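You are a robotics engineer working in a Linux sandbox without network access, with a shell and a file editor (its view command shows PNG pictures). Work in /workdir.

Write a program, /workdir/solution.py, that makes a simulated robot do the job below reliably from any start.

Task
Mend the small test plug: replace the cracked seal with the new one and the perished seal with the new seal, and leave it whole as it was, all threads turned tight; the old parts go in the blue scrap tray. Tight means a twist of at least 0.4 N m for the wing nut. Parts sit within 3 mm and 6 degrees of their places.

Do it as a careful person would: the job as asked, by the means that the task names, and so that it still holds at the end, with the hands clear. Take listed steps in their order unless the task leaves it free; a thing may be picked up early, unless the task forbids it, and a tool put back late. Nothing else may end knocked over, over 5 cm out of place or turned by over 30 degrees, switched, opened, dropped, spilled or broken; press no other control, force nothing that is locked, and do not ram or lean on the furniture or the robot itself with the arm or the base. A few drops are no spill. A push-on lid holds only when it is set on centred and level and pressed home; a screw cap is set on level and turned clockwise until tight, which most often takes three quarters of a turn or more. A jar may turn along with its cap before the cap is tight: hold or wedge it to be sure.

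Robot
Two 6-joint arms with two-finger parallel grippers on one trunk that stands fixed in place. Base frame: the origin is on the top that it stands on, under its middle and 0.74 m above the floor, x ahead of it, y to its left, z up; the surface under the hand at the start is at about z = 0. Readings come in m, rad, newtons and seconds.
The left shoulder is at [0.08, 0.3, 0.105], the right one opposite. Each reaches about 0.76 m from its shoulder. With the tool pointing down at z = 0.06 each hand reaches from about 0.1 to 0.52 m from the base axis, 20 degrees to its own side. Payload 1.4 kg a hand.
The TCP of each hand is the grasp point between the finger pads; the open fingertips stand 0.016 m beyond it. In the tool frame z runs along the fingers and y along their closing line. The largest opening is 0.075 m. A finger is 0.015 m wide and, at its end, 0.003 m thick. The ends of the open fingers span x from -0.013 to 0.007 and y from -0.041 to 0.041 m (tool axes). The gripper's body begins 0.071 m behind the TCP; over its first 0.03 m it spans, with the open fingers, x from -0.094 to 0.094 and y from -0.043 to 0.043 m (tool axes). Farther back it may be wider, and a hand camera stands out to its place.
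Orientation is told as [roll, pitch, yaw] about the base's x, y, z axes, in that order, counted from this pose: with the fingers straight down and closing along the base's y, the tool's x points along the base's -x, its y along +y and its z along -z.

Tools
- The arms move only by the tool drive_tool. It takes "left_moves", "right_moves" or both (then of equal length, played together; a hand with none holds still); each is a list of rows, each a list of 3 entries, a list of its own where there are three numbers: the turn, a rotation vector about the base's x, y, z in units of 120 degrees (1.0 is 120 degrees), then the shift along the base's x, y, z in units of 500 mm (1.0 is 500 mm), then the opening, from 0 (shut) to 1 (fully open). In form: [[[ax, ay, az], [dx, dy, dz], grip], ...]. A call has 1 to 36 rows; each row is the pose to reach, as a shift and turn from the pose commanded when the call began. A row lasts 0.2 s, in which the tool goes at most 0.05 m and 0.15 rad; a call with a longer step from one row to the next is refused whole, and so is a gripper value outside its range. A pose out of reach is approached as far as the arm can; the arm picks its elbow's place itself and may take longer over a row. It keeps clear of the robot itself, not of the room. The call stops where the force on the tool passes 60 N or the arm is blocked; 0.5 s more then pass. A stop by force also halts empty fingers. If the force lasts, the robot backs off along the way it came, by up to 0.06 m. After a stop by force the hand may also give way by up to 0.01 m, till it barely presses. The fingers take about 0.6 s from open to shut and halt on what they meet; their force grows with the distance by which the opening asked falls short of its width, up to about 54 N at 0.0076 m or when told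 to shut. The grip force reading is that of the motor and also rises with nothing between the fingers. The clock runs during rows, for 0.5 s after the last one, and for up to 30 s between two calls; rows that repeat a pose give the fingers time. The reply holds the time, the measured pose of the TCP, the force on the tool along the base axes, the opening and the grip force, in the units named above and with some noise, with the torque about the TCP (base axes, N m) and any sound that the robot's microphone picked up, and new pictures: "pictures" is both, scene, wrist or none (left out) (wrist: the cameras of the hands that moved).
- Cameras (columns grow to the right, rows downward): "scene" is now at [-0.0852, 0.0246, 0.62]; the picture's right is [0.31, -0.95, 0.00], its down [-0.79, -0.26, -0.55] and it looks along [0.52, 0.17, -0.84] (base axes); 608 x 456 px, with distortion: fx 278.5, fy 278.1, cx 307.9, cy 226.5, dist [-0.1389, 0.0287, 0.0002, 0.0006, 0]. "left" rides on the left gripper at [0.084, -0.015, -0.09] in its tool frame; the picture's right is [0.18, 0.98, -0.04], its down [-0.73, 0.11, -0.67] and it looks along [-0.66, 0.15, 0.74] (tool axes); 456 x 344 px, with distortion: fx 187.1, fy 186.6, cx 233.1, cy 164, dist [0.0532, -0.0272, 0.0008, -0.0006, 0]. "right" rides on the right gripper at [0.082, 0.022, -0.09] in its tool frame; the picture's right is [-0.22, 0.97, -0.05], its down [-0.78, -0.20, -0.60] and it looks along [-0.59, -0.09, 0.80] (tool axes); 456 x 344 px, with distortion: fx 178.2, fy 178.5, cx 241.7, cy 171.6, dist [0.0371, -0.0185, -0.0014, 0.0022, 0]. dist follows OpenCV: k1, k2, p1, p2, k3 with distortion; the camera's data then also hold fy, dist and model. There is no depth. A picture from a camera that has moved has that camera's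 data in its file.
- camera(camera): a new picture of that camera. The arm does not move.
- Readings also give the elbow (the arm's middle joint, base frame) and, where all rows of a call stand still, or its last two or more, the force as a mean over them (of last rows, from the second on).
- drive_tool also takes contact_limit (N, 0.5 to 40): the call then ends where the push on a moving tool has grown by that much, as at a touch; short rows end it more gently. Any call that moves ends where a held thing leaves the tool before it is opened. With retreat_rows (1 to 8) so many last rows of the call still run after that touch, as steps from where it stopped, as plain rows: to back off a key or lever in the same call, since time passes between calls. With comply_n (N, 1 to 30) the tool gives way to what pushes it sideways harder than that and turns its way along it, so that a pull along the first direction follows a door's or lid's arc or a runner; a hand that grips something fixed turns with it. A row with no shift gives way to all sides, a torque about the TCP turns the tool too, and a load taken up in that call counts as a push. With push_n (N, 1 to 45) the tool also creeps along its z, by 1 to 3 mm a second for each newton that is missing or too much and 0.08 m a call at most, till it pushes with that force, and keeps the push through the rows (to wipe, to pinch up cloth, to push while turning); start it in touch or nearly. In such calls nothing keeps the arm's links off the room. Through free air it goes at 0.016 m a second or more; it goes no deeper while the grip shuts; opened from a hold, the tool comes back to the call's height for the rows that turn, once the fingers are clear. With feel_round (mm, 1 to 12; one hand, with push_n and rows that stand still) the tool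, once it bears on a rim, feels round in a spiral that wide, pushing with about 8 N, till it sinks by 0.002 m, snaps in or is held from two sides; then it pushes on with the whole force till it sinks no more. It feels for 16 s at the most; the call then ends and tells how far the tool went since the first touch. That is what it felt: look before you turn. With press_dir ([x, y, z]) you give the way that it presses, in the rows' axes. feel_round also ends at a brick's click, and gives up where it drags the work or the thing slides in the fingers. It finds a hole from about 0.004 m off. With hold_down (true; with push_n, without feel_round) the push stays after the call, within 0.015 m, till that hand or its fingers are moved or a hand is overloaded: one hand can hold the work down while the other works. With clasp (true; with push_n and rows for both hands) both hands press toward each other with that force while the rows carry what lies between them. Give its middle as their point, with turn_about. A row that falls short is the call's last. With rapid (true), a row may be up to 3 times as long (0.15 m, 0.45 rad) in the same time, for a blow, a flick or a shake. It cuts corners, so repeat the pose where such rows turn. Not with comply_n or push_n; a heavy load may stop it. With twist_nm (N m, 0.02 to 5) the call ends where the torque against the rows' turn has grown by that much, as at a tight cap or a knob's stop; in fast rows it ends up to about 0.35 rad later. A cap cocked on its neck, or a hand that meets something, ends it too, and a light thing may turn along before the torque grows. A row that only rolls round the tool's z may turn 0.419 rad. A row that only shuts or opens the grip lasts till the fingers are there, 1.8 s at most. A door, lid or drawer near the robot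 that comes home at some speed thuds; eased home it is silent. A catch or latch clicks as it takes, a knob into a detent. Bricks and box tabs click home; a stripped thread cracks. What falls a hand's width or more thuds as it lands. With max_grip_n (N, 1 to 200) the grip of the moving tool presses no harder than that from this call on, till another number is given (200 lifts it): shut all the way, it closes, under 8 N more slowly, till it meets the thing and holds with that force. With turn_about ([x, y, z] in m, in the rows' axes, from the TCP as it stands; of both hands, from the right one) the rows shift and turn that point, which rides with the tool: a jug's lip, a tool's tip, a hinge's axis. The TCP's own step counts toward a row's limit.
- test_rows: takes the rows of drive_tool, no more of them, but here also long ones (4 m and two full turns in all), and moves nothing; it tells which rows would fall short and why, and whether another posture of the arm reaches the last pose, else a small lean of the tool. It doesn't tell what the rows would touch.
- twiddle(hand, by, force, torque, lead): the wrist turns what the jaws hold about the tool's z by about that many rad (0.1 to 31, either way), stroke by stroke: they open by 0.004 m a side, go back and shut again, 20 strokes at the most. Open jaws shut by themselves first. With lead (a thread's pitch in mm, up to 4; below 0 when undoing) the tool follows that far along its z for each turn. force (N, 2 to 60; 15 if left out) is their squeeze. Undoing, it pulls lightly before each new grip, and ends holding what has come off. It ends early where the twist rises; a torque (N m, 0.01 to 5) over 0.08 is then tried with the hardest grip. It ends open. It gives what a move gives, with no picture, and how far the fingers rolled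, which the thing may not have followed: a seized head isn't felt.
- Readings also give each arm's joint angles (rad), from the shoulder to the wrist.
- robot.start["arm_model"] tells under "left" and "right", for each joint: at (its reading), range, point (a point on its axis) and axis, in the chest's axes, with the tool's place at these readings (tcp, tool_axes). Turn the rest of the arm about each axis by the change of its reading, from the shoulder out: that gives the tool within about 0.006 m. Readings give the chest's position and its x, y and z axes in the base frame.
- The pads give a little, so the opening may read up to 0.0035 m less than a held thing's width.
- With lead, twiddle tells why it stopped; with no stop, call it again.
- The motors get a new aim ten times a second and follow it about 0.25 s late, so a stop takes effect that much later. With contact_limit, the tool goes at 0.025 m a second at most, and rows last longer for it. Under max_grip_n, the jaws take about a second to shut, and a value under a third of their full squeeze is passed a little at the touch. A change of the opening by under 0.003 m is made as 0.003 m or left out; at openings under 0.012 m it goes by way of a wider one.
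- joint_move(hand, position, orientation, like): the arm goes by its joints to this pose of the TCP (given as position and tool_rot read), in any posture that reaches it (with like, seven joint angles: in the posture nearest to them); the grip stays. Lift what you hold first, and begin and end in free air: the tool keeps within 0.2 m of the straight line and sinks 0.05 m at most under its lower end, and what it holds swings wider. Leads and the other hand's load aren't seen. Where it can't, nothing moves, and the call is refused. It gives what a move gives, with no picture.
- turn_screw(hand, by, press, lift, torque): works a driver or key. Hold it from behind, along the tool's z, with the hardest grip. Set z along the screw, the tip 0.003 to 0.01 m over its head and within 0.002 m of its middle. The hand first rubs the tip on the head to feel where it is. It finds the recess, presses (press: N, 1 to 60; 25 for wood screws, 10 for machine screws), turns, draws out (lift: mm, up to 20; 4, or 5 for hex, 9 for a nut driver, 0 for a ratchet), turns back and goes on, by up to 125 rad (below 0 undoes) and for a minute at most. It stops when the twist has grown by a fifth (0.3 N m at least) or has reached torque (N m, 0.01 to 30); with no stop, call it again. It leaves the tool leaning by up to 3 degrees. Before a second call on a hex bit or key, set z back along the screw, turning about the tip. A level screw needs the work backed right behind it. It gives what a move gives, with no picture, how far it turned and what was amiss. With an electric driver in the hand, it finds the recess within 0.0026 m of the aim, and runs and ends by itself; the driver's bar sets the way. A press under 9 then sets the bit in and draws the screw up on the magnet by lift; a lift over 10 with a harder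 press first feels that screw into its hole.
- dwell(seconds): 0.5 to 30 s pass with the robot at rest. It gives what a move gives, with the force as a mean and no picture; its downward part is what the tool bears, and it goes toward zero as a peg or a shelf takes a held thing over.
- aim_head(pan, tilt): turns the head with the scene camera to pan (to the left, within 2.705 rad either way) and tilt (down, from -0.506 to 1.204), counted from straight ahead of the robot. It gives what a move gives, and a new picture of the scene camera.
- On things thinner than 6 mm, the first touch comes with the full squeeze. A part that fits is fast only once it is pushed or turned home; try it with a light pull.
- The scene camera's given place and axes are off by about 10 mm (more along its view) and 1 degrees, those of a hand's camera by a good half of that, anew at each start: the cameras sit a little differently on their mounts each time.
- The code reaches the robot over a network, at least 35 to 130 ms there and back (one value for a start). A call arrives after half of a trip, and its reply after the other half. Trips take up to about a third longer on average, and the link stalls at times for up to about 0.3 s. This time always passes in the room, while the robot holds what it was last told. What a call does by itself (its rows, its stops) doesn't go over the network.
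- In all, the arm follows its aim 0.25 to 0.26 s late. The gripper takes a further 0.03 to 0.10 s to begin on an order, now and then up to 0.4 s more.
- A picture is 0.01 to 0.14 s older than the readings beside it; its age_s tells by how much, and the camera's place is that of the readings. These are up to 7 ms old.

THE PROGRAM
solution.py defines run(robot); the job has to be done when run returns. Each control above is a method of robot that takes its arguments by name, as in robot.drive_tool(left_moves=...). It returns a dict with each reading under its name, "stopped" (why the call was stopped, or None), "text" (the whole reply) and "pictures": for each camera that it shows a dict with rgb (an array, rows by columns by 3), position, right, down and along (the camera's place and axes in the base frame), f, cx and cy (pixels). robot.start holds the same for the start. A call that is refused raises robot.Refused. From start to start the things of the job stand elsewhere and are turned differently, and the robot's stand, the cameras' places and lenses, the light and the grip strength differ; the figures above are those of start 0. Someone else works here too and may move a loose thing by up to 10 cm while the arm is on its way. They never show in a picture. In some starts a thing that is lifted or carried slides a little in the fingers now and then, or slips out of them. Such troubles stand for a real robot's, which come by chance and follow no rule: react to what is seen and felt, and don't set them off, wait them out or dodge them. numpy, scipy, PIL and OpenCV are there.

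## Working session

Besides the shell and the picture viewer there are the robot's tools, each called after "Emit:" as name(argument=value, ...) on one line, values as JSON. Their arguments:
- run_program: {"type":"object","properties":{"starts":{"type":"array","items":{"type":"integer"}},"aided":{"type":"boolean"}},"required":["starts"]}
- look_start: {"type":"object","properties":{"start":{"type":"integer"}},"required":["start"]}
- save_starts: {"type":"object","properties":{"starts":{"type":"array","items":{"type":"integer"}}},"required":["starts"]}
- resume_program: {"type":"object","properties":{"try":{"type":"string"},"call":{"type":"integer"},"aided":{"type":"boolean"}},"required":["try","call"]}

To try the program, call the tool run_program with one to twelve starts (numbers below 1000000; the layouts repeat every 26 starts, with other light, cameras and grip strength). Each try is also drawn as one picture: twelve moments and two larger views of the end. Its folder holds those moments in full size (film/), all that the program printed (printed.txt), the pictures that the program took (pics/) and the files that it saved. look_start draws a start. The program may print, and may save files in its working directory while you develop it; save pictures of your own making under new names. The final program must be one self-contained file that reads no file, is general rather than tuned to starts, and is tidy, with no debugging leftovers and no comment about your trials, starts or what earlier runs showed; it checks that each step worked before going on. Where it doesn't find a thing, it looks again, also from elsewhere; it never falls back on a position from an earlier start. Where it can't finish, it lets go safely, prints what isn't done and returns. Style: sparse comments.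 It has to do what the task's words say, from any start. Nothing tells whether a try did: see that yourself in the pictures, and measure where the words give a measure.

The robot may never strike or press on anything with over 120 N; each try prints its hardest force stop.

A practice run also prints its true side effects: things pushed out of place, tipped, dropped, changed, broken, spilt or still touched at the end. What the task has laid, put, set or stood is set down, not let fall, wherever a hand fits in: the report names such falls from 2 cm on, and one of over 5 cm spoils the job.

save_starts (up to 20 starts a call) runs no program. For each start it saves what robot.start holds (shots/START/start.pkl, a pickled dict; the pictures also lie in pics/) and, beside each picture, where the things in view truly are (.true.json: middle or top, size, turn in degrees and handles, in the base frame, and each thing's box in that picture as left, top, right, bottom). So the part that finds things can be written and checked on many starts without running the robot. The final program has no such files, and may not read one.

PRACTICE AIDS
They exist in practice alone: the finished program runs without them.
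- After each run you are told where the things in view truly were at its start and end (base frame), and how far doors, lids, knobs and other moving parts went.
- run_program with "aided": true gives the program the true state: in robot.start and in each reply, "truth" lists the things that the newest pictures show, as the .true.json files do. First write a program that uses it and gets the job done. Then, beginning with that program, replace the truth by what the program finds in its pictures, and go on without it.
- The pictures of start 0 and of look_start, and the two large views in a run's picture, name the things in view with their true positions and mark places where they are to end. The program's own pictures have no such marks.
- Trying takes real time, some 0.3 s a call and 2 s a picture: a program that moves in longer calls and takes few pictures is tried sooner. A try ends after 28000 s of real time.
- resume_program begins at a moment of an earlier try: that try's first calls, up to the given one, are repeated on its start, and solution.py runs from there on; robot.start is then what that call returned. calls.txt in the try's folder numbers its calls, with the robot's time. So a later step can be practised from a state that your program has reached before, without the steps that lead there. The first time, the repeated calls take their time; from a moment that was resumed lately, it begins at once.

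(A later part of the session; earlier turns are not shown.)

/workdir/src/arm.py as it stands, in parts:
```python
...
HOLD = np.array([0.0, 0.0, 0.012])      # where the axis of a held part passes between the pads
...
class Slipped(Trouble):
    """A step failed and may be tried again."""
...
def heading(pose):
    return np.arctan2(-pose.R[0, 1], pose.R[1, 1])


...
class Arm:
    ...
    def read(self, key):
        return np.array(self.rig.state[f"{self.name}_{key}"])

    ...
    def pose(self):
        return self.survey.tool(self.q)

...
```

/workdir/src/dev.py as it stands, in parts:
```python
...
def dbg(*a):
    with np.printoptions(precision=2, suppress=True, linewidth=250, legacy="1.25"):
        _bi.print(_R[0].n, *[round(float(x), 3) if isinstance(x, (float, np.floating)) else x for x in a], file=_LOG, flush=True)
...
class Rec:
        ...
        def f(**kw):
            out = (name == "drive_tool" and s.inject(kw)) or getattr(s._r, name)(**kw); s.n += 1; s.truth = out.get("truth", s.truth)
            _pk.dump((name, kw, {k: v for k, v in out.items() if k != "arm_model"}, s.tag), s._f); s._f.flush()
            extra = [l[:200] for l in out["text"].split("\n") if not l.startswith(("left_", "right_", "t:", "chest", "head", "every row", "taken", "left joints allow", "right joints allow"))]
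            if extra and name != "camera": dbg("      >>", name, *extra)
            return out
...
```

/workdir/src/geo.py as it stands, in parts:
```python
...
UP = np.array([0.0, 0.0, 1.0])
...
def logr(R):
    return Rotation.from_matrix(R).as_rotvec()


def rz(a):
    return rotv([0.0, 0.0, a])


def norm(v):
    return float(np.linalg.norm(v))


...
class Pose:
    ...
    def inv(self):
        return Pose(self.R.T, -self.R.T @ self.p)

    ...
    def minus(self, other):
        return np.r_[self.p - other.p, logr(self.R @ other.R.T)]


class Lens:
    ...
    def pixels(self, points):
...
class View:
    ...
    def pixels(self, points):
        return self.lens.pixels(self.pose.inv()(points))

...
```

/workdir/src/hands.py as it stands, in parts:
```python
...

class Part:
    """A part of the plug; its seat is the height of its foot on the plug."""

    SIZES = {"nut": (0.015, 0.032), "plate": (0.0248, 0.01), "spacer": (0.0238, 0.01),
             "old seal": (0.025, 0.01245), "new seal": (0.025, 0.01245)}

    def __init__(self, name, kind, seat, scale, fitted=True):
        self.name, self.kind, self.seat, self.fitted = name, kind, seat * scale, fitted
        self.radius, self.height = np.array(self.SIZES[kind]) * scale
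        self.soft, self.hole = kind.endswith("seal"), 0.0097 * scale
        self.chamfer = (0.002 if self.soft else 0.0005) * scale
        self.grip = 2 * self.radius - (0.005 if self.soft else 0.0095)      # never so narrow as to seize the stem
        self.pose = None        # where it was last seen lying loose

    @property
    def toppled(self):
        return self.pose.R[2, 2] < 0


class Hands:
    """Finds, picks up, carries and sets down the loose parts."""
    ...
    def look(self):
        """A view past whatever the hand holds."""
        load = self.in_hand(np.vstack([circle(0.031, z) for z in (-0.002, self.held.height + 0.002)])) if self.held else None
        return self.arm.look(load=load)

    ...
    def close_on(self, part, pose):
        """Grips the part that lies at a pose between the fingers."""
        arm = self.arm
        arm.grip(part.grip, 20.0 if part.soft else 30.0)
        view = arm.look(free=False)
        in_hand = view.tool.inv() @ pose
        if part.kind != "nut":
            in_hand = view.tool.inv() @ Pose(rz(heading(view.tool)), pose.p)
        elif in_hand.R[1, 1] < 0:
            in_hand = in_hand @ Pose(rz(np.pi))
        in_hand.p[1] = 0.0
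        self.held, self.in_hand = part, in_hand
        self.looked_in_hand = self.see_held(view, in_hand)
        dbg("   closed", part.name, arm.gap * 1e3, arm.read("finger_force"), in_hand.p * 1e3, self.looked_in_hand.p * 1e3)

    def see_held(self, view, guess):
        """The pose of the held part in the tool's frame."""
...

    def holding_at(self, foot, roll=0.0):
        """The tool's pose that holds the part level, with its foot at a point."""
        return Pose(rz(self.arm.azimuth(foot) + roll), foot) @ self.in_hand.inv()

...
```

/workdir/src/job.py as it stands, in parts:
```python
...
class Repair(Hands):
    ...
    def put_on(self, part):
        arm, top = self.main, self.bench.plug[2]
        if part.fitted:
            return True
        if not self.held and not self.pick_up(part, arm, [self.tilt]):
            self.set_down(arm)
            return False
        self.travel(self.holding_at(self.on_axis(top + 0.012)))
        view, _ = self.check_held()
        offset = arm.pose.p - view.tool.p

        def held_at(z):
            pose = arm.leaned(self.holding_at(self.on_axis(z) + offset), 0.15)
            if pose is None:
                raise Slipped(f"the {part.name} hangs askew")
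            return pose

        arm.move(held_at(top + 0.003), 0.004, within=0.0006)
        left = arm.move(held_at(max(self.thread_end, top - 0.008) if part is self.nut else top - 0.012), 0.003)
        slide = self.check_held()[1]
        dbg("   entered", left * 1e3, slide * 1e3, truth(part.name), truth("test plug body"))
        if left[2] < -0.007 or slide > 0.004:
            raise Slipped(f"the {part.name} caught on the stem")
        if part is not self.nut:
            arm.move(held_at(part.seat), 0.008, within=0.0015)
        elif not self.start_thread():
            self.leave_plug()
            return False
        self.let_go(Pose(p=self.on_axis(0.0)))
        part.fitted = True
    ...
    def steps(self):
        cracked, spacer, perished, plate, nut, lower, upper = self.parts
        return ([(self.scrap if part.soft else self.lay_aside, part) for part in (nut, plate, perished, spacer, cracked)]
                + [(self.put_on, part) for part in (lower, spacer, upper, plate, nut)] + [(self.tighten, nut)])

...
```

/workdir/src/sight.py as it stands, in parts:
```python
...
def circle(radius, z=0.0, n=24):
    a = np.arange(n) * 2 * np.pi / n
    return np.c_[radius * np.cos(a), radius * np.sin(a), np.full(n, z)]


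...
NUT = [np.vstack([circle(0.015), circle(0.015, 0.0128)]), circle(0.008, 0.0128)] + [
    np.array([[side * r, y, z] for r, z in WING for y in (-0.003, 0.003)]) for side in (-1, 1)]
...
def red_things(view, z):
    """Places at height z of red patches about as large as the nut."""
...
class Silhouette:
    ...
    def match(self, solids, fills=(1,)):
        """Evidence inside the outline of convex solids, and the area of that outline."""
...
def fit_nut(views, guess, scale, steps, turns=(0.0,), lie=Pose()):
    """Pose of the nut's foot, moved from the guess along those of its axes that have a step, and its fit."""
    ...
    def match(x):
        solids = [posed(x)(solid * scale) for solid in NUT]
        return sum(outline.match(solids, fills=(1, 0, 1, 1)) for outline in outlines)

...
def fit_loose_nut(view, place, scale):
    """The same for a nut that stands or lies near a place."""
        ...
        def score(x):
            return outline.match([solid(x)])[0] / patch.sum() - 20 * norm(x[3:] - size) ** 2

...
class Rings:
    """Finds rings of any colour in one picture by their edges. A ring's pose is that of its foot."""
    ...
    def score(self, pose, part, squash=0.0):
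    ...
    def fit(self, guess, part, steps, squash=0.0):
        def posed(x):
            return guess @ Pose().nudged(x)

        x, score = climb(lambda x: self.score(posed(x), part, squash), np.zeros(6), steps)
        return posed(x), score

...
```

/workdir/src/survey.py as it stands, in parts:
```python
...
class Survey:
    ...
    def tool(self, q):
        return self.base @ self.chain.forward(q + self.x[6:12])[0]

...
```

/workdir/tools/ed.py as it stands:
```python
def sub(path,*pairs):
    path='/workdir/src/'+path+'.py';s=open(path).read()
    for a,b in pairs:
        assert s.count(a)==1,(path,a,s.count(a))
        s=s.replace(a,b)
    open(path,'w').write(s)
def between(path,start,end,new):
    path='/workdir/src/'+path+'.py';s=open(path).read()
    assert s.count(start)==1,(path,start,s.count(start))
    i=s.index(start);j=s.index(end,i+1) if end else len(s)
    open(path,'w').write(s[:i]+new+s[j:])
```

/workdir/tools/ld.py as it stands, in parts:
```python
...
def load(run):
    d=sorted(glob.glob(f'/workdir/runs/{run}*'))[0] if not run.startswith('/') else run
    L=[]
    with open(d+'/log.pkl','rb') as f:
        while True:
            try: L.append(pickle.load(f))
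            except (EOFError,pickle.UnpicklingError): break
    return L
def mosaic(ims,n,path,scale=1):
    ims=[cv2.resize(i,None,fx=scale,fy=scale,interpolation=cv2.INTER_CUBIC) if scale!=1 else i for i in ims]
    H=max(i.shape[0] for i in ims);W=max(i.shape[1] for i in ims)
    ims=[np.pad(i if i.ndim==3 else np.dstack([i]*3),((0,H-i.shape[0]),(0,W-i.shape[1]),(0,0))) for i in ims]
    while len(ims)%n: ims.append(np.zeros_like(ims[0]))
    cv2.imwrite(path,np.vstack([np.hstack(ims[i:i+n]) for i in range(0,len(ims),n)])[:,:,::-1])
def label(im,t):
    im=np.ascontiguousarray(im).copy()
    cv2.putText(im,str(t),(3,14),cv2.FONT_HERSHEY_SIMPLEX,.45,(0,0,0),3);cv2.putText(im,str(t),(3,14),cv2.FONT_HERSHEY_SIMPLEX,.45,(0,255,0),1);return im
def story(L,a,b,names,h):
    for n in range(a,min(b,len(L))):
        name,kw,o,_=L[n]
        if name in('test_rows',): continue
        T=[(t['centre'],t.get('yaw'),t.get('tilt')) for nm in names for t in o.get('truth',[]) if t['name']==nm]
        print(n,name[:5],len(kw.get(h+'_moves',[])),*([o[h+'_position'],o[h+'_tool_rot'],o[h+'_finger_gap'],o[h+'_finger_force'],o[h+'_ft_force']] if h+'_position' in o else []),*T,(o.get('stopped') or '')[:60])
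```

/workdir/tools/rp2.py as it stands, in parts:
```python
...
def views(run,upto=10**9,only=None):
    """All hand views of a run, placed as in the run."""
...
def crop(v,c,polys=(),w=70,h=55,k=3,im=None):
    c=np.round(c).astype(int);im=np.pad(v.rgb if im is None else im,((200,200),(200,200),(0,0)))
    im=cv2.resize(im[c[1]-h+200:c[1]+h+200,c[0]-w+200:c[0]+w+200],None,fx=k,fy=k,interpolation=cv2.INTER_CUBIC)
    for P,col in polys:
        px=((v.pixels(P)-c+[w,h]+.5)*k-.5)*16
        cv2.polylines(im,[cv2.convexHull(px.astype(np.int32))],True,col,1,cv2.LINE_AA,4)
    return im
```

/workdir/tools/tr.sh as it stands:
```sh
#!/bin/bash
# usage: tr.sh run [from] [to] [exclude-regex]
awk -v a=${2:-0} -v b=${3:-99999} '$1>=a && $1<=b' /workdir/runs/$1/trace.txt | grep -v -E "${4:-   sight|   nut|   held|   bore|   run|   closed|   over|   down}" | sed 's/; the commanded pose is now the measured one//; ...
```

View /workdir/view/a.png

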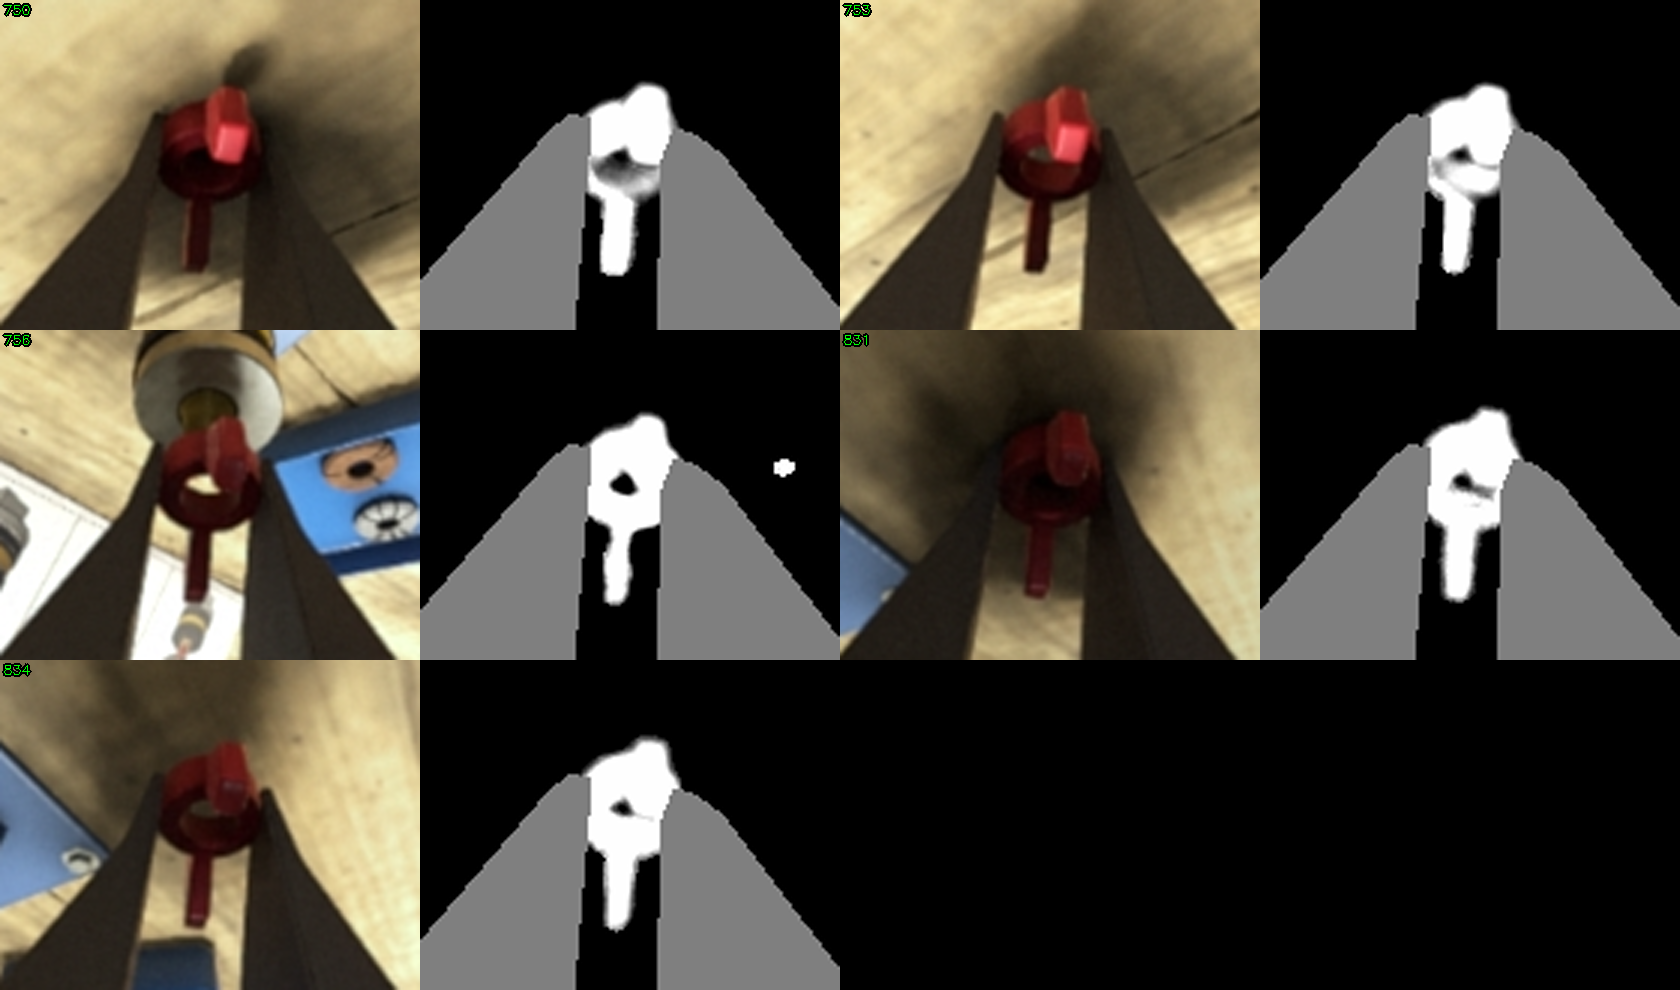

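```bash
cd /workdir && nproc && cat > tools/heldset.py <<'E'
import sys;sys.path.insert(0,'/workdir/tools')
from rp2 import *
import re,os
from multiprocessing import Pool
builtins.dbg=lambda *a:None
KIND={'wing nut':'nut','pressure plate':'plate','yellow spacer':'spacer','cracked seal':'old seal','perished seal':'old seal','lower new seal':'new seal','upper new seal':'new seal'}
def one(run):
    T=open(f'/workdir/runs/{run}/trace.txt').read().split('\n')
    scale=float([l for l in T if ' stock ' in l][0].split()[3])
    ev=[]
    for l in T:
        m=re.match(r'(\d+)\s+(held|closed) ([a-z ]+?) [-\d]',l)
        if not m: continue
        n=int(m[1])
        if m[2]=='closed':
            p=np.array(re.findall(r'\[(.*?)\]',l)[0].split(),float)/1e3
            ev[-1]=(n,m[3],p)
        else: ev.append((n,m[3],None))
    L,S,V=views(run,10**9,{e[0] for e in ev})
    out=[]
    for n,name,p in ev:
        if n not in V: continue
        v=V[n];v.grain=None;v.o={k:x for k,x in v.o.items() if k in('truth',v.h+'_finger_force')}
        out.append((run,n,name,KIND[name],scale,p,v))
    return out
if __name__=='__main__':
    runs=[r for r in sorted(os.listdir('/workdir/runs')) if r[:3] in sys.argv[1:]]
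    with Pool(4) as P: R=sum(P.map(one,runs),[])
    pickle.dump(R,open('/tmp/held.pkl','wb'));print(len(R))
E
time python3 tools/heldset.py 018 019 020
```

```text
2
699
real	1m17.229s
user	2m26.342s
sys	0m3.046s
```

```bash
cd /workdir && cat > /tmp/b.py <<'E'
import sys;sys.path.insert(0,'/workdir/tools')
from rp2 import *
builtins.dbg=lambda *a:None
R=pickle.load(open('/tmp/held.pkl','rb'))
class A:
    def read(s,k): return 30.
H=Hands.__new__(Hands);H.arm=A()
for run,n,name,kind,scale,p,v in R:
    H.scale=scale;H.held=part=Part(name,kind,0,scale)
    if v.o[v.h+'_finger_force']<1: continue
    def sc(pose):
        if kind=='nut': return fit_nut([v],v.tool@pose,scale,[1e-9,0,0,0,0,0])[1]
        return Rings(v).score(v.tool@pose,part,max(2*part.radius-v.gap,0)*part.soft)
    if p is not None:
        g=v.tool.inv()@Pose(rz(heading(v.tool)));g.p=p
        ref=H.see_held(v,g);s0=sc(ref);continue
    seen=H.see_held(v,ref)
    marks=circle(.02,.005,4)
    moved=v.pixels(v.tool(seen(marks)))-v.pixels(v.tool(ref(marks)))
    slide=np.linalg.norm(moved,axis=1).max()/v.lens.f[0]*norm(v.pose.p-v.tool(HOLD))
    if slide>.0012:
        print(run,n,name,round(slide*1e3,1),'s0 %.2f old %.2f new %.2f gain %.3f'%(s0,sc(ref),sc(seen),sc(seen)-sc(ref)),seen.minus(ref)*np.repeat([1e3,57.3],3))
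        ref=seen
E
time python3 /tmp/b.py
```

```text
018_start31 182 pressure plate 1.5 s0 0.58 old 0.59 new 0.64 gain 0.054 [-3.29  1.27  4.56 -0.   -5.73  0.02]
018_start31 211 perished seal 1.3 s0 0.47 old 0.53 new 0.56 gain 0.030 [ 1.5  -1.13 -1.13 -0.    3.44 -0.  ]
018_start31 274 cracked seal 1.6 s0 0.40 old 0.51 new 0.54 gain 0.031 [-0.56 -1.25  0.04 -0.   -0.29  0.  ]
018_start31 283 cracked seal 1.6 s0 0.40 old 0.51 new 0.53 gain 0.012 [-1.51  1.26  3.09 -0.   -0.86  0.  ]
018_start32 213 pressure plate 1.5 s0 0.56 old 0.61 new 0.64 gain 0.034 [-3.06  0.57  4.72  0.   -5.16  0.01]
018_start32 241 perished seal 1.5 s0 0.47 old 0.54 new 0.61 gain 0.066 [ 0.58 -1.37 -1.57 -0.   -0.57 -0.  ]
018_start32 342 lower new seal 1.5 s0 0.52 old 0.56 new 0.59 gain 0.032 [-0.95  1.3   2.16 -0.   -0.57 -0.  ]
018_start32 466 pressure plate 1.3 s0 0.66 old 0.54 new 0.58 gain 0.045 [ 0.38  0.94  0.   -0.   -2.01 -0.01]Traceback (most recent call last):
  File "/tmp/b.py", line 17, in <module>
    seen=H.see_held(v,ref)
  File "/workdir/src/hands.py", line 255, in see_held
    raise Slipped(f"the {part.name} isn't in the hand")
arm.Slipped: the wing nut isn't in the hand

real	0m13.746s
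user	0m13.212s
sys	0m0.636s
```

```bash
cd /workdir && python3 - <<'E'
s=open('/tmp/b.py').read()
s=s.replace("    seen=H.see_held(v,ref)\n","    try: seen=H.see_held(v,ref)\n    except Slipped: print(run,n,'lost');continue\n")
open('/tmp/b.py','w').write(s)
E
time python3 /tmp/b.py | tail -n +9
```

```text
018_start32 506 lost
018_start32 541 wing nut 1.3 s0 0.69 old 0.57 new 0.58 gain 0.016 [ 1.5  -0.28 -0.07 -0.06  1.15 -1.14]
018_start32 561 lost
018_start33 242 perished seal 1.4 s0 0.44 old 0.55 new 0.60 gain 0.044 [ 1.3   0.25 -0.15  0.    2.86  0.  ]
018_start33 338 yellow spacer 1.3 s0 0.45 old 0.61 new 0.65 gain 0.037 [-4.13 -0.55  4.85  0.   -4.01  0.01]
018_start33 486 yellow spacer 1.6 s0 0.61 old 0.58 new 0.59 gain 0.009 [ 0.66 -0.75 -1.54  0.    2.58  0.  ]
018_start33 524 upper new seal 1.4 s0 0.57 old 0.59 new 0.62 gain 0.022 [-1.07 -0.36  3.18 -0.    1.15 -0.  ]
018_start33 594 wing nut 1.4 s0 0.77 old 0.74 new 0.78 gain 0.042 [ 0.11 -0.38  1.68  0.02  2.01 -0.  ]
018_start35 246 perished seal 1.6 s0 0.49 old 0.53 new 0.58 gain 0.056 [-0.69 -1.06  1.54  0.    1.15 -0.01]
018_start35 255 perished seal 1.2 s0 0.49 old 0.55 new 0.58 gain 0.032 [ 2.73 -0.65 -4.3   0.    1.72 -0.01]
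018_start36 312 cracked seal 1.4 s0 0.46 old 0.52 new 0.57 gain 0.050 [-2.21  0.25  1.27  0.   -3.44  0.01]
018_start36 471 upper new seal 1.4 s0 0.57 old 0.53 new 0.56 gain 0.027 [-1.62  0.74  1.22  0.   -0.86 -0.  ]
018_start36 585 wing nut 1.7 s0 0.80 old 0.74 new 0.75 gain 0.010 [ 1.46 -0.03 -0.34  0.09  4.58 -0.02]
019_start14 274 pressure plate 1.9 s0 0.54 old 0.56 new 0.59 gain 0.031 [-3.7   1.77  4.17  0.   -4.01  0.02]
019_start14 408 lower new seal 1.2 s0 0.61 old 0.60 new 0.61 gain 0.011 [ 0.87 -1.05 -1.5   0.    0.29  0.  ]
019_start14 489 upper new seal 1.6 s0 0.58 old 0.60 new 0.62 gain 0.021 [ 0.07  0.63  1.51 -0.    2.58 -0.  ]
019_start16 347 yellow spacer 1.9 s0 0.52 old 0.56 new 0.62 gain 0.058 [-3.78 -0.13  3.2  -0.   -7.45 -0.01]
019_start16 374 cracked seal 1.2 s0 0.42 old 0.57 new 0.59 gain 0.018 [ 2.3  -0.43 -1.96  0.    0.57  0.  ]
019_start16 536 upper new seal 1.3 s0 0.56 old 0.60 new 0.62 gain 0.021 [ 2.66  0.63 -3.47  0.    4.87  0.  ]
019_start16 563 pressure plate 1.2 s0 0.67 old 0.52 new 0.52 gain 0.002 [-2.79  0.37  3.19 -0.   -1.15 -0.  ]
019_start17 468 pressure plate 2.7 s0 0.59 old 0.42 new 0.68 gain 0.261 [-1.7  -0.18  6.32  0.   -1.15  0.  ]
019_start18 235 lost
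019_start19 224 pressure plate 1.5 s0 0.54 old 0.58 new 0.61 gain 0.037 [-0.94  1.19  0.05  0.    0.29  0.  ]
019_start19 265 perished seal 1.5 s0 0.45 old 0.56 new 0.60 gain 0.035 [ 0.15 -0.06 -1.54  0.   -2.86  0.  ]
019_start19 295 yellow spacer 2.1 s0 0.49 old 0.56 new 0.61 gain 0.050 [-3.74  1.92  3.48 -0.   -7.74 -0.04]
019_start19 323 cracked seal 4.7 s0 0.38 old 0.45 new 0.57 gain 0.113 [-0.83 -0.57  3.34 -0.   -9.17 -0.02]
019_start19 372 lower new seal 2.2 s0 0.59 old 0.60 new 0.61 gain 0.013 [ 2.46 -1.07 -3.78 -0.    6.3  -0.01]
019_start19 451 upper new seal 1.6 s0 0.59 old 0.58 new 0.60 gain 0.015 [ 2.15 -0.49 -3.36  0.    4.58  0.01]
019_start19 516 wing nut 2.8 s0 0.80 old 0.68 new 0.79 gain 0.108 [ 2.53 -1.04  0.95 -0.07  1.72 -0.28]
019_start19 519 wing nut 1.5 s0 0.80 old 0.69 new 0.71 gain 0.011 [ 0.92 -0.13  0.53 -0.   -0.57  0.  ]
019_start19 534 wing nut 1.5 s0 0.80 old 0.76 new 0.79 gain 0.031 [-1.63  0.42  0.42  0.    0.29 -0.  ]
019_start19 562 wing nut 1.3 s0 0.79 old 0.71 new 0.72 gain 0.016 [ 1.66 -0.62 -0.32 -0.23  1.29 -1.12]
019_start37 267 perished seal 1.2 s0 0.48 old 0.56 new 0.58 gain 0.015 [ 2.2   0.33 -3.35  0.    0.86  0.  ]
019_start37 311 yellow spacer 1.5 s0 0.50 old 0.56 new 0.60 gain 0.043 [-2.8   1.08  3.54  0.   -6.88  0.03]
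019_start37 412 yellow spacer 1.4 s0 0.64 old 0.60 new 0.64 gain 0.038 [-3.51 -0.31  4.39  0.   -3.72  0.01]
019_start37 458 upper new seal 1.2 s0 0.63 old 0.58 new 0.59 gain 0.012 [-0.88  1.06  1.17 -0.    0.57  0.  ]
019_start38 191 pressure plate 2.8 s0 0.59 old 0.32 new 0.55 gain 0.236 [-0.58  0.5   4.56  0.   -1.43  0.  ]
019_start38 218 perished seal 2.0 s0 0.47 old 0.49 new 0.59 gain 0.103 [ 0.82  0.25  1.46 -0.    2.86 -0.01]
019_start38 352 cracked seal 1.2 s0 0.39 old 0.55 new 0.58 gain 0.021 [-1.35 -1.06  1.64  0.   -1.15  0.  ]
019_start39 272 pressure plate 1.4 s0 0.59 old 0.62 new 0.66 gain 0.037 [-1.54  1.38  2.41  0.   -2.86  0.  ]
019_start39 343 yellow spacer 1.3 s0 0.48 old 0.58 new 0.61 gain 0.027 [-3.07  1.36  2.93  0.   -4.58 -0.02]
019_start39 368 cracked seal 1.4 s0 0.42 old 0.54 new 0.58 gain 0.038 [-2.73  0.05  3.77 -0.   -2.58 -0.01]
019_start39 444 yellow spacer 1.5 s0 0.64 old 0.59 new 0.61 gain 0.022 [-3.58  0.14  4.14  0.   -4.87  0.02]
019_start39 521 upper new seal 1.3 s0 0.55 old 0.58 new 0.59 gain 0.016 [ 0.06  0.13  1.12 -0.    2.86 -0.02]
019_start39 586 lost
020_start18 313 yellow spacer 1.6 s0 0.47 old 0.56 new 0.63 gain 0.067 [-4.37  1.13  4.29 -0.   -9.17  0.  ]
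020_start18 489 lower new seal 2.4 s0 0.59 old 0.57 new 0.59 gain 0.019 [ 3.01 -0.63 -3.53  0.    8.88 -0.01]
020_start18 563 upper new seal 1.5 s0 0.58 old 0.55 new 0.56 gain 0.010 [ 0.53  1.19 -0.59  0.   -0.86 -0.  ]
020_start18 571 upper new seal 2.7 s0 0.58 old 0.55 new 0.60 gain 0.044 [ 0.69 -0.37 -1.53 -0.    6.88  0.01]
020_start18 604 pressure plate 1.3 s0 0.59 old 0.52 new 0.54 gain 0.023 [-0.62  1.19  1.28 -0.    1.43 -0.  ]
020_start18 657 pressure plate 2.1 s0 0.60 old 0.50 new 0.68 gain 0.177 [-0.28  0.27  3.55 -0.   -0.86  0.  ]
020_start18 665 pressure plate 3.9 s0 0.60 old 0.41 new 0.63 gain 0.216 [ 1.08  0.33  4.62  0.    2.86 -0.01]
020_start18 753 wing nut 3.2 s0 0.68 old 0.70 new 0.73 gain 0.032 [ 2.25  0.41 -0.03 -0.    9.45  0.  ]
020_start18 800 wing nut 2.3 s0 0.79 old 0.76 new 0.74 gain -0.019 [ 4.37 -0.34 -3.54  0.08  8.88  0.26]
020_start18 834 wing nut 2.1 s0 0.79 old 0.76 new 0.75 gain -0.011 [ 2.84  0.12 -2.34  0.    8.88 -0.  ]
020_start18 876 wing nut 2.5 s0 0.78 old 0.75 new 0.77 gain 0.023 [ 1.5   0.06 -0.06 -0.    7.88 -0.01]
020_start18 920 wing nut 1.6 s0 0.77 old 0.76 new 0.75 gain -0.019 [ 3.63 -0.56 -3.26 -0.    6.88  0.  ]
020_start18 964 wing nut 2.1 s0 0.78 old 0.74 new 0.75 gain 0.007 [ 2.37  0.05 -1.61  0.04  8.02 -0.02]
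020_start20 242 pressure plate 1.8 s0 0.52 old 0.54 new 0.61 gain 0.074 [-1.44 -1.12  0.57  0.   -5.16  0.01]
020_start20 246 pressure plate 1.4 s0 0.52 old 0.47 new 0.49 gain 0.020 [ 0.23  1.    0.93 -0.    1.72 -0.  ]
020_start20 361 yellow spacer 1.2 s0 0.52 old 0.57 new 0.62 gain 0.053 [-4.21 -0.43  3.96  0.   -4.58  0.01]
020_start20 522 yellow spacer 1.3 s0 0.61 old 0.61 new 0.63 gain 0.025 [-0.16 -1.25  0.39 -0.    0.86 -0.  ]
020_start21 306 perished seal 1.4 s0 0.48 old 0.57 new 0.59 gain 0.019 [-0.01 -0.5   1.5   0.    1.72 -0.  ]
020_start21 483 lower new seal 1.3 s0 0.63 old 0.58 new 0.60 gain 0.019 [-1.44  1.13  1.55 -0.   -0.57  0.  ]
020_start21 524 yellow spacer 1.4 s0 0.63 old 0.57 new 0.58 gain 0.014 [-1.93  0.    1.24  0.    1.43 -0.  ]
020_start21 527 yellow spacer 1.7 s0 0.63 old 0.60 new 0.66 gain 0.054 [ 0.55 -0.12  0.76 -0.   -2.58  0.  ]
020_start21 647 wing nut 2.2 s0 0.79 old 0.73 new 0.76 gain 0.033 [ 0.84  0.56 -0.05  0.02  7.88 -0.01]
020_start22 291 pressure plate 1.3 s0 0.53 old 0.58 new 0.61 gain 0.031 [-2.65  0.12  3.86 -0.   -0.86 -0.  ]
020_start22 348 perished seal 1.9 s0 0.46 old 0.54 new 0.59 gain 0.045 [-1.29 -1.44  3.19  0.   -0.    0.  ]
020_start22 409 yellow spacer 1.4 s0 0.50 old 0.59 new 0.62 gain 0.031 [-3.77 -0.75  3.44  0.   -6.88  0.01]
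020_start22 510 lower new seal 1.8 s0 0.61 old 0.55 new 0.60 gain 0.046 [-2.27 -1.    5.09 -0.    0.29 -0.  ]
020_start22 518 lower new seal 3.2 s0 0.61 old 0.58 new 0.61 gain 0.034 [ 1.71  0.77 -3.69 -0.01  7.45 -0.09]
020_start22 578 upper new seal 1.4 s0 0.56 old 0.58 new 0.59 gain 0.015 [-2.61 -1.25  3.34 -0.   -1.72 -0.  ]
020_start22 616 pressure plate 2.1 s0 0.56 old 0.46 new 0.50 gain 0.045 [-2.84 -0.18  3.15 -0.    3.72 -0.  ]
020_start22 626 pressure plate 1.4 s0 0.56 old 0.60 new 0.62 gain 0.020 [-0.97 -1.12  1.43  0.   -3.72  0.  ]
real	1m17.016s
user	1m14.342s
sys	0m2.751s
```

```bash
cd /workdir && cat tools/ed.py && cat > /tmp/e.py <<'E'
import sys;sys.path.insert(0,'/workdir/tools')
from ed import *
between('hands','        self.looked_in_hand = self.see_held(view, in_hand)','    def holding_at(self',
'''        self.looked_in_hand = self.see_held(view, in_hand, ANY_SLIDE)[0]
        dbg("   closed", part.name, arm.gap * 1e3, arm.read("finger_force"), in_hand.p * 1e3, self.looked_in_hand.p * 1e3)
        self.check_held(view)

    def see_held(self, view, guess, steps):
        """The pose of the held part in the tool's frame, and its fit."""
        part = self.held
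        starts = [view.tool @ guess @ Pose(p=UP * z) for z in np.unique(np.arange(-4, 5, 2) * steps[2])]
        if part.kind == "nut":
            fits = [fit_nut([view], view.tool @ guess, self.scale, steps)]
        else:
            rings, squash = Rings(view), max(2 * part.radius - view.gap, 0.0) * part.soft
            fits = [rings.fit(start, part, np.r_[steps[:5], 0], squash) for start in starts]
        pose, score = max(fits, key=lambda fit: fit[1])
        return view.tool.inv() @ pose, score

    def check_held(self, view=None):
        """Follows any slide of the held part, by the simplest account that fits; tells how far it slid."""
        part, view = self.held, view or self.arm.look()
        fits = [self.see_held(view, self.looked_in_hand, ANY_SLIDE * free) for free in (0, np.r_[UP, 0, 0, 0], 1)]
        seen, score = fits[int(np.argmax(np.array([fit[1] for fit in fits]) - [0.0, 0.05, 0.105]))]
        dbg("   held", part.name, np.array([fit[1] for fit in fits]), seen.minus(self.looked_in_hand) * np.repeat([1e3, 57.3], 3), view.gap * 1e3, self.arm.read("finger_force"))
        felt = self.arm.read("finger_force") > 1.0 and (part.soft or abs(view.gap - 2 * part.radius) < 0.005)
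        if not felt and (score < 0.42 or not part.soft):
            self.held, part.pose = None, Pose(p=view.tool(HOLD) * [1, 1, 0])
            raise Slipped(f"the {part.name} isn't in the hand")
        slide = seen @ self.looked_in_hand.inv()
        self.in_hand, self.looked_in_hand = slide @ self.in_hand, seen
        if norm(slide(HOLD) - HOLD) > 1e-6: dbg("   SLID", part.name, (slide(HOLD) - HOLD) * 1e3, logr(slide.R) * 57.3)  # dbg
        return norm(slide(HOLD) - HOLD)

''')
sub('hands',('class Part:','ANY_SLIDE = np.array([0.0015, 0.0005, 0.0015, 0.0, 0.04, 0.04])     # steps in which a held part is sought\n\n\nclass Part:'))
sub('job',('''        view, _ = self.check_held()
''','''        view = arm.look()
        self.check_held(view)
'''),('slide = self.check_held()[1]','slide = self.check_held()'))
E
python3 /tmp/e.py; grep -n "check_held" src/*.py
cat > /tmp/b.py <<'E'
import sys;sys.path.insert(0,'/workdir/tools')
from rp2 import *
last=[]
builtins.dbg=lambda *a:last.append(a)
R=pickle.load(open('/tmp/held.pkl','rb'))
class A:
    def read(s,k): return 30.
H=Hands.__new__(Hands);H.arm=A()
for run,n,name,kind,scale,p,v in R:
    H.scale=scale;H.held=part=Part(name,kind,0,scale)
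    if v.o[v.h+'_finger_force']<1: continue
    if p is not None:
        g=v.tool.inv()@Pose(rz(heading(v.tool)));g.p=p
        H.in_hand=g;H.looked_in_hand=H.see_held(v,g,ANY_SLIDE)[0]
    last.clear()
    try: s=H.check_held(v)
    except Slipped: print(run,n,'lost');continue
    sc=last[0][2]
    if s>1e-6 or sc[1]-sc[0]>.03 or sc[2]-sc[0]>.07: print(run,n,name,round(s*1e3,1),*last[0][2:4],[t.get('tilt') for t in v.o['truth'] if t['name']==name.replace('lower ','').replace('upper ','')], round(np.degrees(np.arccos((v.tool@H.in_hand).R[2,2])),1))
E
time python3 /tmp/b.py
```

```text
def sub(path,*pairs):
    path='/workdir/src/'+path+'.py';s=open(path).read()
    for a,b in pairs:
        assert s.count(a)==1,(path,a,s.count(a))
        s=s.replace(a,b)
    open(path,'w').write(s)
def between(path,start,end,new):
    path='/workdir/src/'+path+'.py';s=open(path).read()
    assert s.count(start)==1,(path,start,s.count(start))
    i=s.index(start);j=s.index(end,i+1) if end else len(s)
    open(path,'w').write(s[:i]+new+s[j:])
src/hands.py:242:        self.check_held(view)
src/hands.py:256:    def check_held(self, view=None):
src/hands.py:331:                self.check_held()
src/hands.py:377:        self.check_held()
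src/job.py:259:        self.check_held()
src/job.py:372:        self.check_held(view)
src/job.py:383:        slide = self.check_held()
src/job.py:447:            self.check_held()
018_start32 506 lost
018_start32 561 lost
018_start33 242 perished seal 0.0 [0.55 0.59 0.6 ] [-0.  0.  0. -0.  0. -0.] [None] 0.1
018_start33 246 perished seal 0.0 [0.5  0.53 0.55] [-0.  0. -0.  0.  0.  0.] [None] 3.2
019_start14 367 cracked seal 0.0 [0.52 0.55 0.56] [ 0.  0.  0.  0. -0.  0.] [None] 0.2
019_start16 351 yellow spacer 0.0 [0.51 0.53 0.58] [-0.  0. -0. -0.  0. -0.] [7] 7.3
019_start17 468 pressure plate 4.3 [0.42 0.67 0.68] [-0.14  0.01  4.31 -0.    0.    0.  ] [1] 0.3
019_start18 235 lost
019_start19 323 cracked seal 3.3 [0.45 0.45 0.57] [-0.83 -0.57  3.34 -0.   -9.17 -0.02] [None] 9.2
019_start19 516 wing nut 3.5 [0.68 0.8  0.79] [ 0.79 -0.    3.38  0.    0.    0.  ] [2] 0.5
019_start19 562 wing nut 0.0 [0.71 0.74 0.72] [-0.  0.  0. -0. -0.  0.] [0] 0.2
019_start38 191 pressure plate 3.8 [0.32 0.54 0.55] [ 0.3   0.    3.74 -0.    0.   -0.  ] [2] 0.3
019_start38 218 perished seal 1.9 [0.49 0.57 0.59] [ 0.09  0.    1.87  0.   -0.   -0.  ] [None] 1.1
019_start38 439 lower new seal 0.0 [0.59 0.63 0.62] [0. 0. 0. 0. 0. 0.] [None, None] 1.1
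019_start39 586 lost
020_start18 657 pressure plate 3.6 [0.5  0.68 0.68] [-0.28  0.02  3.55 -0.   -0.    0.  ] [1] 0.1
020_start18 665 pressure plate 5.8 [0.41 0.61 0.63] [-0.45  0.03  5.8  -0.    0.    0.  ] [2] 1.8
020_start20 242 pressure plate 0.0 [0.54 0.56 0.61] [ 0.  0.  0. -0. -0. -0.] [0] 0.2
020_start22 518 lower new seal 0.0 [0.55 0.56 0.62] [-0.  0. -0. -0. -0. -0.] [None, None] 0.4
real	2m4.796s
user	1m58.085s
sys	0m5.862s
```

```bash
cd /workdir && cat > /tmp/e.py <<'E'
import sys;sys.path.insert(0,'/workdir/tools')
from ed import *
sub('hands',('''        slide = seen @ self.looked_in_hand.inv()
        self.in_hand, self.looked_in_hand = slide @ self.in_hand, seen
''','''        slide = seen @ self.looked_in_hand.inv() if score > 0.36 else Pose()
        self.in_hand, self.looked_in_hand = slide @ self.in_hand, slide @ self.looked_in_hand
'''),('        return norm(slide(HOLD) - HOLD)\n','        return slide\n'),
('by the simplest account that fits; tells how far it slid."""','by the simplest account that fits, and returns it."""'))
sub('job',('slide * 1e3, truth','slide.p * 1e3, truth'),('if left[2] < -0.007 or slide > 0.004:','if left[2] < -0.007 or (slide(HOLD) - HOLD)[2] < -0.004 or norm(logr(slide.R)) > 0.2:'))
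E
python3 /tmp/e.py; W=200 bash tools/tr.sh 020_start20 590 680 "   bore|   held|   nut" | head -70; python3 - <<'E'
import sys;sys.path.insert(0,'tools')
from ld import *
L=load('020_start20')
h='left' if 'left_moves' in L[640][1] or 'left_moves' in L[641][1] else 'right'
story(L,630,650,['wing nut'],h)
E
```

```text
595 entered [ 0.99 -0.16 4.61] 0.754 [([0.338, -0.037, 0.112], -4.0, 1)] [([0.34, -0.037, 0.073], -43.0, 0)]
604 on stem pressure plate [0.58 0.43 0.5 0.35] 0 new seal [-0.6 0.23]
604 STEP put_on wing nut
605 pick wing nut right [ 277.14 -152.71 0. ] 0.089 0.12 -0.197
609 sight wing nut [ 277.15 -152.59 0. ] 0.879 nut 0.875 -0.25
614 sight wing nut [ 277.06 -152.1 0. ] 0.905 nut 0.792 -0.249
617 closed wing nut 31.0 27.6 [ 0.25 0. 18.94] [ 0.94 0.49 18.47]
618 DROP wing nut topple [0.275, -0.1577, 0.0476] [([0.34, -0.147, 0.008], -116.0, 0)]
620 SLIPPED the wing nut isn't in the hand [([0.34, -0.147, 0.008], -116.0, 0)]
632 sight wing nut [ 342.97 -145.47 0. ] 0.868 nut 0.792 0.066
632 sight wing nut [732.72 53.61 0. ] 0.439 nut 0.153 0.846
633 pick wing nut right [ 342.97 -145.47 0. ] 0.705 0.12 0.653
637 sight wing nut [ 342.94 -145.06 0. ] 0.865 nut 0.832 -0.25
643 sight wing nut [ 342.71 -145.07 0. ] 0.862 nut 0.835 -0.25
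645 pick wing nut right [ 342.94 -145.06 0. ] 0.689 0.12 0.62
649 sight wing nut [ 343.02 -144.86 0. ] 0.867 nut 0.792 -0.25
656 sight wing nut [ 342.82 -144.91 0. ] 0.874 nut 0.833 -0.25
658 pick wing nut right [ 343.02 -144.86 0. ] 0.69 0.12 0.614
662 sight wing nut [ 343.07 -144.83 0. ] 0.876 nut 0.833 -0.25
669 sight wing nut [ 342.79 -145.02 0. ] 0.879 nut 0.793 -0.25
671 pick wing nut right [ 343.07 -144.83 0. ] 0.691 0.12 0.614
675 sight wing nut [ 342.91 -144.77 0. ] 0.876 nut 0.833 -0.25
630 drive 6 [0.2767, -0.1591, 0.1764] [-0.002, -0.04, 0.592] 0.075 0.1 [0.4, -0.1, 0.3] ([0.34, -0.147, 0.008], -116.0, 0) 
631 drive 1 [0.2766, -0.159, 0.1762] [-0.003, -0.04, 0.592] 0.075 0.0 [0.1, 0.9, -0.4] ([0.34, -0.147, 0.008], -116.0, 0) 
632 camer 0 ([0.34, -0.147, 0.008], -116.0, 0) 
634 drive 2 [0.276, -0.1591, 0.1764] [-0.003, -0.038, 0.592] 0.068 0.0 [-0.5, 0.6, 0.3] ([0.34, -0.147, 0.008], -116.0, 0) 
635 drive 5 [0.3413, -0.1502, 0.0564] [0.007, -0.096, 1.14] 0.068 0.1 [0.7, 0.5, 1.2] ([0.34, -0.147, 0.008], -116.0, 0) 
636 drive 1 [0.3415, -0.1506, 0.0566] [0.007, -0.096, 1.138] 0.068 0.1 [1.1, 0.0, 0.4] ([0.34, -0.147, 0.008], -116.0, 0) 
637 camer 0 ([0.34, -0.147, 0.008], -116.0, 0) 
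638 drive 2 [0.3402, -0.1514, 0.0412] [0.011, -0.103, 1.121] 0.068 0.1 [0.7, 0.7, 6.5] ([0.34, -0.147, 0.008], -116.0, 0) 
639 drive 3 [0.3388, -0.1463, 0.0349] [0.045, -0.145, 1.124] 0.068 0.2 [-1.2, -6.8, 16.8] ([0.34, -0.147, 0.008], -116.0, 0) 
640 drive 1 [0.339, -0.1465, 0.0347] [0.044, -0.143, 1.124] 0.0682 0.9 [-4.5, -7.4, 18.1] ([0.34, -0.147, 0.008], -116.0, 0) 
641 drive 1 [0.339, -0.1465, 0.0345] [0.044, -0.141, 1.124] 0.0682 1.2 [-6.5, -8.4, 20.9] ([0.34, -0.147, 0.008], -116.0, 0) 
642 drive 1 [0.339, -0.1464, 0.0345] [0.044, -0.141, 1.124] 0.0682 0.8 [-4.9, -7.7, 18.4] ([0.34, -0.147, 0.008], -116.0, 0) 
643 camer 0 ([0.34, -0.147, 0.008], -116.0, 0) 
644 drive 9 [0.3385, -0.1484, 0.0758] [0.042, -0.135, 1.126] 0.068 0.0 [0.1, 0.1, -0.8] ([0.34, -0.147, 0.008], -116.0, 0) 
646 drive 2 [0.3385, -0.1484, 0.0756] [0.042, -0.133, 1.124] 0.068 0.1 [-0.9, 0.5, -0.3] ([0.34, -0.147, 0.008], -116.0, 0) 
647 drive 1 [0.3411, -0.1513, 0.055] [0.014, -0.1, 1.112] 0.068 0.1 [0.4, 0.8, 0.7] ([0.34, -0.147, 0.008], -116.0, 0) 
648 drive 1 [0.3406, -0.1504, 0.0553] [0.016, -0.1, 1.114] 0.068 0.0 [0.4, 0.1, 0.0] ([0.34, -0.147, 0.008], -116.0, 0) 
649 camer 0 ([0.34, -0.147, 0.008], -116.0, 0) 
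```

```bash
cd /workdir && W=200 bash tools/tr.sh 020_start22 180 300 "   bore|   held|   nut|   run" | grep -E "nut|STEP|spot" | head -40;  W=200 bash tools/tr.sh 020_start22 630 700 "   bore|   held|   nut" | head -30; W=200 bash tools/tr.sh 020_start21 590 660 "   bore|   held|   nut" | head -30
```

```text
251 closed wing nut 27.5 30.1 [ 2.62 0. 23.63] [ 1.26 0.38 25.43]
255 spot [ 344. -200. 0.] 0.27
257 DROP wing nut topple [0.366, -0.1983, 0.0565] [([0.461, -0.234, 0.008], 80.0, 90)]
259 SLIPPED the wing nut isn't in the hand [([0.461, -0.234, 0.008], 80.0, 90)]
270 sight wing nut [ 457.72 -227.75 18.37] 0.737 nut 0.7 0.115
270 STEP lay_aside pressure plate
291 spot [ 344. -200. 0.] 0.27
634 on stem pressure plate [0.61 0.43 0.53 0.39] 0 new seal [ 0.38 -0.45]
634 STEP put_on wing nut
635 pick wing nut right [ 457.72 -227.75 18.37] 0.293 0.55 -0.125
639 sight wing nut [ 447.18 -235.88 18.37] 0.667 nut 0.919 0.013
593 sight pressure plate [277.17 107.28 0. ] 0.651 new seal 0.875 -0.119
596 closed pressure plate 52.4 27.4 [-1.68 0. 16.98] [-4.69 0.69 19.78]
602 SLID 1.214
608 entered [ 0.41 1.25 -0.67] 0.616 [([0.338, 0.229, 0.123], -121.0, 4)] [([0.338, 0.228, 0.077], -136.0, 0)]
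616 on stem pressure plate [0.65 0.45 0.57 0.37] 0 new seal [-0.98 -0.15]
616 STEP put_on wing nut
617 pick wing nut left [383.38 54.85 0. ] 0.243 0.0 0.786
621 sight wing nut [382.6 55.42 0. ] 0.836 nut 0.667 -0.249
628 sight wing nut [382.58 55.49 0. ] 0.888 nut 0.749 -0.25
630 pick wing nut left [382.6 55.42 0. ] 0.245 0.0 0.799
634 sight wing nut [382.42 55.23 0. ] 0.889 nut 0.911 -0.25
634 sight wing nut [504.47 -46.07 20.46] 0.454 nut 0.473 0.686
   (+1)
644 closed wing nut 30.9 27.4 [-0.51 0. 16.22] [ 0.53 -0.04 16.22]
647 SLID 2.204
655 entered [ 0.74 0.03 -1.09] 0.682 [([0.336, 0.228, 0.143], 165.0, 8)] [([0.338, 0.228, 0.077], -136.0, 0)]
656 DROP wing nut [0.3397, 0.2252, 0.139] [([0.338, 0.229, 0.139], 80.0, 0)]
660 lifted 127.26 2.207 [([0.34, 0.228, 0.141], 80.0, 1)] [([0.339, 0.228, 0.079], -139.0, 1)]
```

```bash
cd /workdir && cat > /tmp/a.py <<'E'
import sys;sys.path.insert(0,'tools')
from rp2 import *
L,S,V=views('020_start22',640,[270,639])
ims=[]
for n in (270,639):
    v=V[n];p=np.array([.455,-.232,0])
    pose,fit=fit_loose_nut(v,red_things(v,.015)[np.argmin([norm(q-p) for q in red_things(v,.015)])]*[1,1,0],.97)
    print(pose.p,pose.R[:,2],fit)
    ims.append(label(crop(v,v.pixels(p),[(pose(s*.97),(0,255,0)) for s in NUT],k=3),n))
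L=load('020_start21')
ims+=[label(L[n][2]['pictures']['left']['rgb'],n) for n in (621,628)]
mosaic(ims,4,'view/a.png')
story(L,619,630,['wing nut','leaflet'],'left')
E
python3 /tmp/a.py; ls runs/020_start21
```

```text
[ 0.46 -0.23  0.02] [-0.84 -0.05 -0.54] 0.7194304024242978
[ 0.45 -0.24  0.02] [ 0.44  0.72 -0.54] 0.6773356452720619
619 drive 14 [0.3872, 0.0516, 0.0662] [-0.03, -0.005, 0.108] 0.068 0.1 [-3.7, 3.2, -1.4] ([0.392, 0.055, 0.013], -172.0, 0) ([0.599, 0.07, 0.135], -136.0, 0) 
620 drive 1 [0.3879, 0.0519, 0.0657] [-0.03, -0.007, 0.11] 0.068 0.1 [-1.1, 1.1, 0.4] ([0.392, 0.055, 0.013], -172.0, 0) ([0.599, 0.07, 0.135], -136.0, 0) 
621 camer 0 ([0.392, 0.055, 0.013], -172.0, 0) ([0.599, 0.07, 0.135], -136.0, 0) 
622 drive 2 [0.3868, 0.0519, 0.0447] [-0.03, -0.009, 0.115] 0.068 0.1 [0.3, 0.7, 0.2] ([0.392, 0.055, 0.013], -172.0, 0) ([0.605, 0.065, 0.135], -135.0, 0) 
623 drive 3 [0.3886, 0.0511, 0.0255] [-0.037, -0.016, 0.117] 0.068 0.1 [-0.1, 0.9, 0.4] ([0.392, 0.055, 0.013], -172.0, 0) ([0.612, 0.059, 0.135], -134.0, 0) 
624 drive 1 [0.3889, 0.051, 0.0214] [-0.031, -0.012, 0.122] 0.0677 0.0 [-0.7, 1.4, 2.6] ([0.392, 0.055, 0.013], -172.0, 0) ([0.614, 0.058, 0.135], -133.0, 0) 
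625 drive 1 [0.3889, 0.051, 0.0212] [-0.031, -0.012, 0.122] 0.068 0.0 [-1.8, 0.9, 4.3] ([0.392, 0.055, 0.013], -172.0, 0) ([0.614, 0.058, 0.135], -133.0, 0) 
626 drive 1 [0.3896, 0.0507, 0.0201] [-0.033, -0.014, 0.122] 0.0677 0.1 [-1.6, 1.5, 4.7] ([0.392, 0.055, 0.013], -172.0, 0) ([0.616, 0.057, 0.135], -134.0, 0) 
627 drive 1 [0.3896, 0.0507, 0.0202] [-0.033, -0.014, 0.122] 0.0677 0.0 [-1.7, 2.3, 5.4] ([0.392, 0.055, 0.013], -172.0, 0) ([0.616, 0.057, 0.135], -134.0, 0) 
628 camer 0 ([0.392, 0.055, 0.013], -172.0, 0) ([0.616, 0.057, 0.135], -134.0, 0) 
629 drive 7 [0.3897, 0.0521, 0.0662] [-0.029, -0.007, 0.126] 0.068 0.0 [-2.4, 1.5, -1.2] ([0.392, 0.055, 0.013], -172.0, 0) ([0.616, 0.057, 0.135], -134.0, 0) 
calls.txt
film
film.png
log.pkl
pics
printed.txt
solution.py
trace.txt
```

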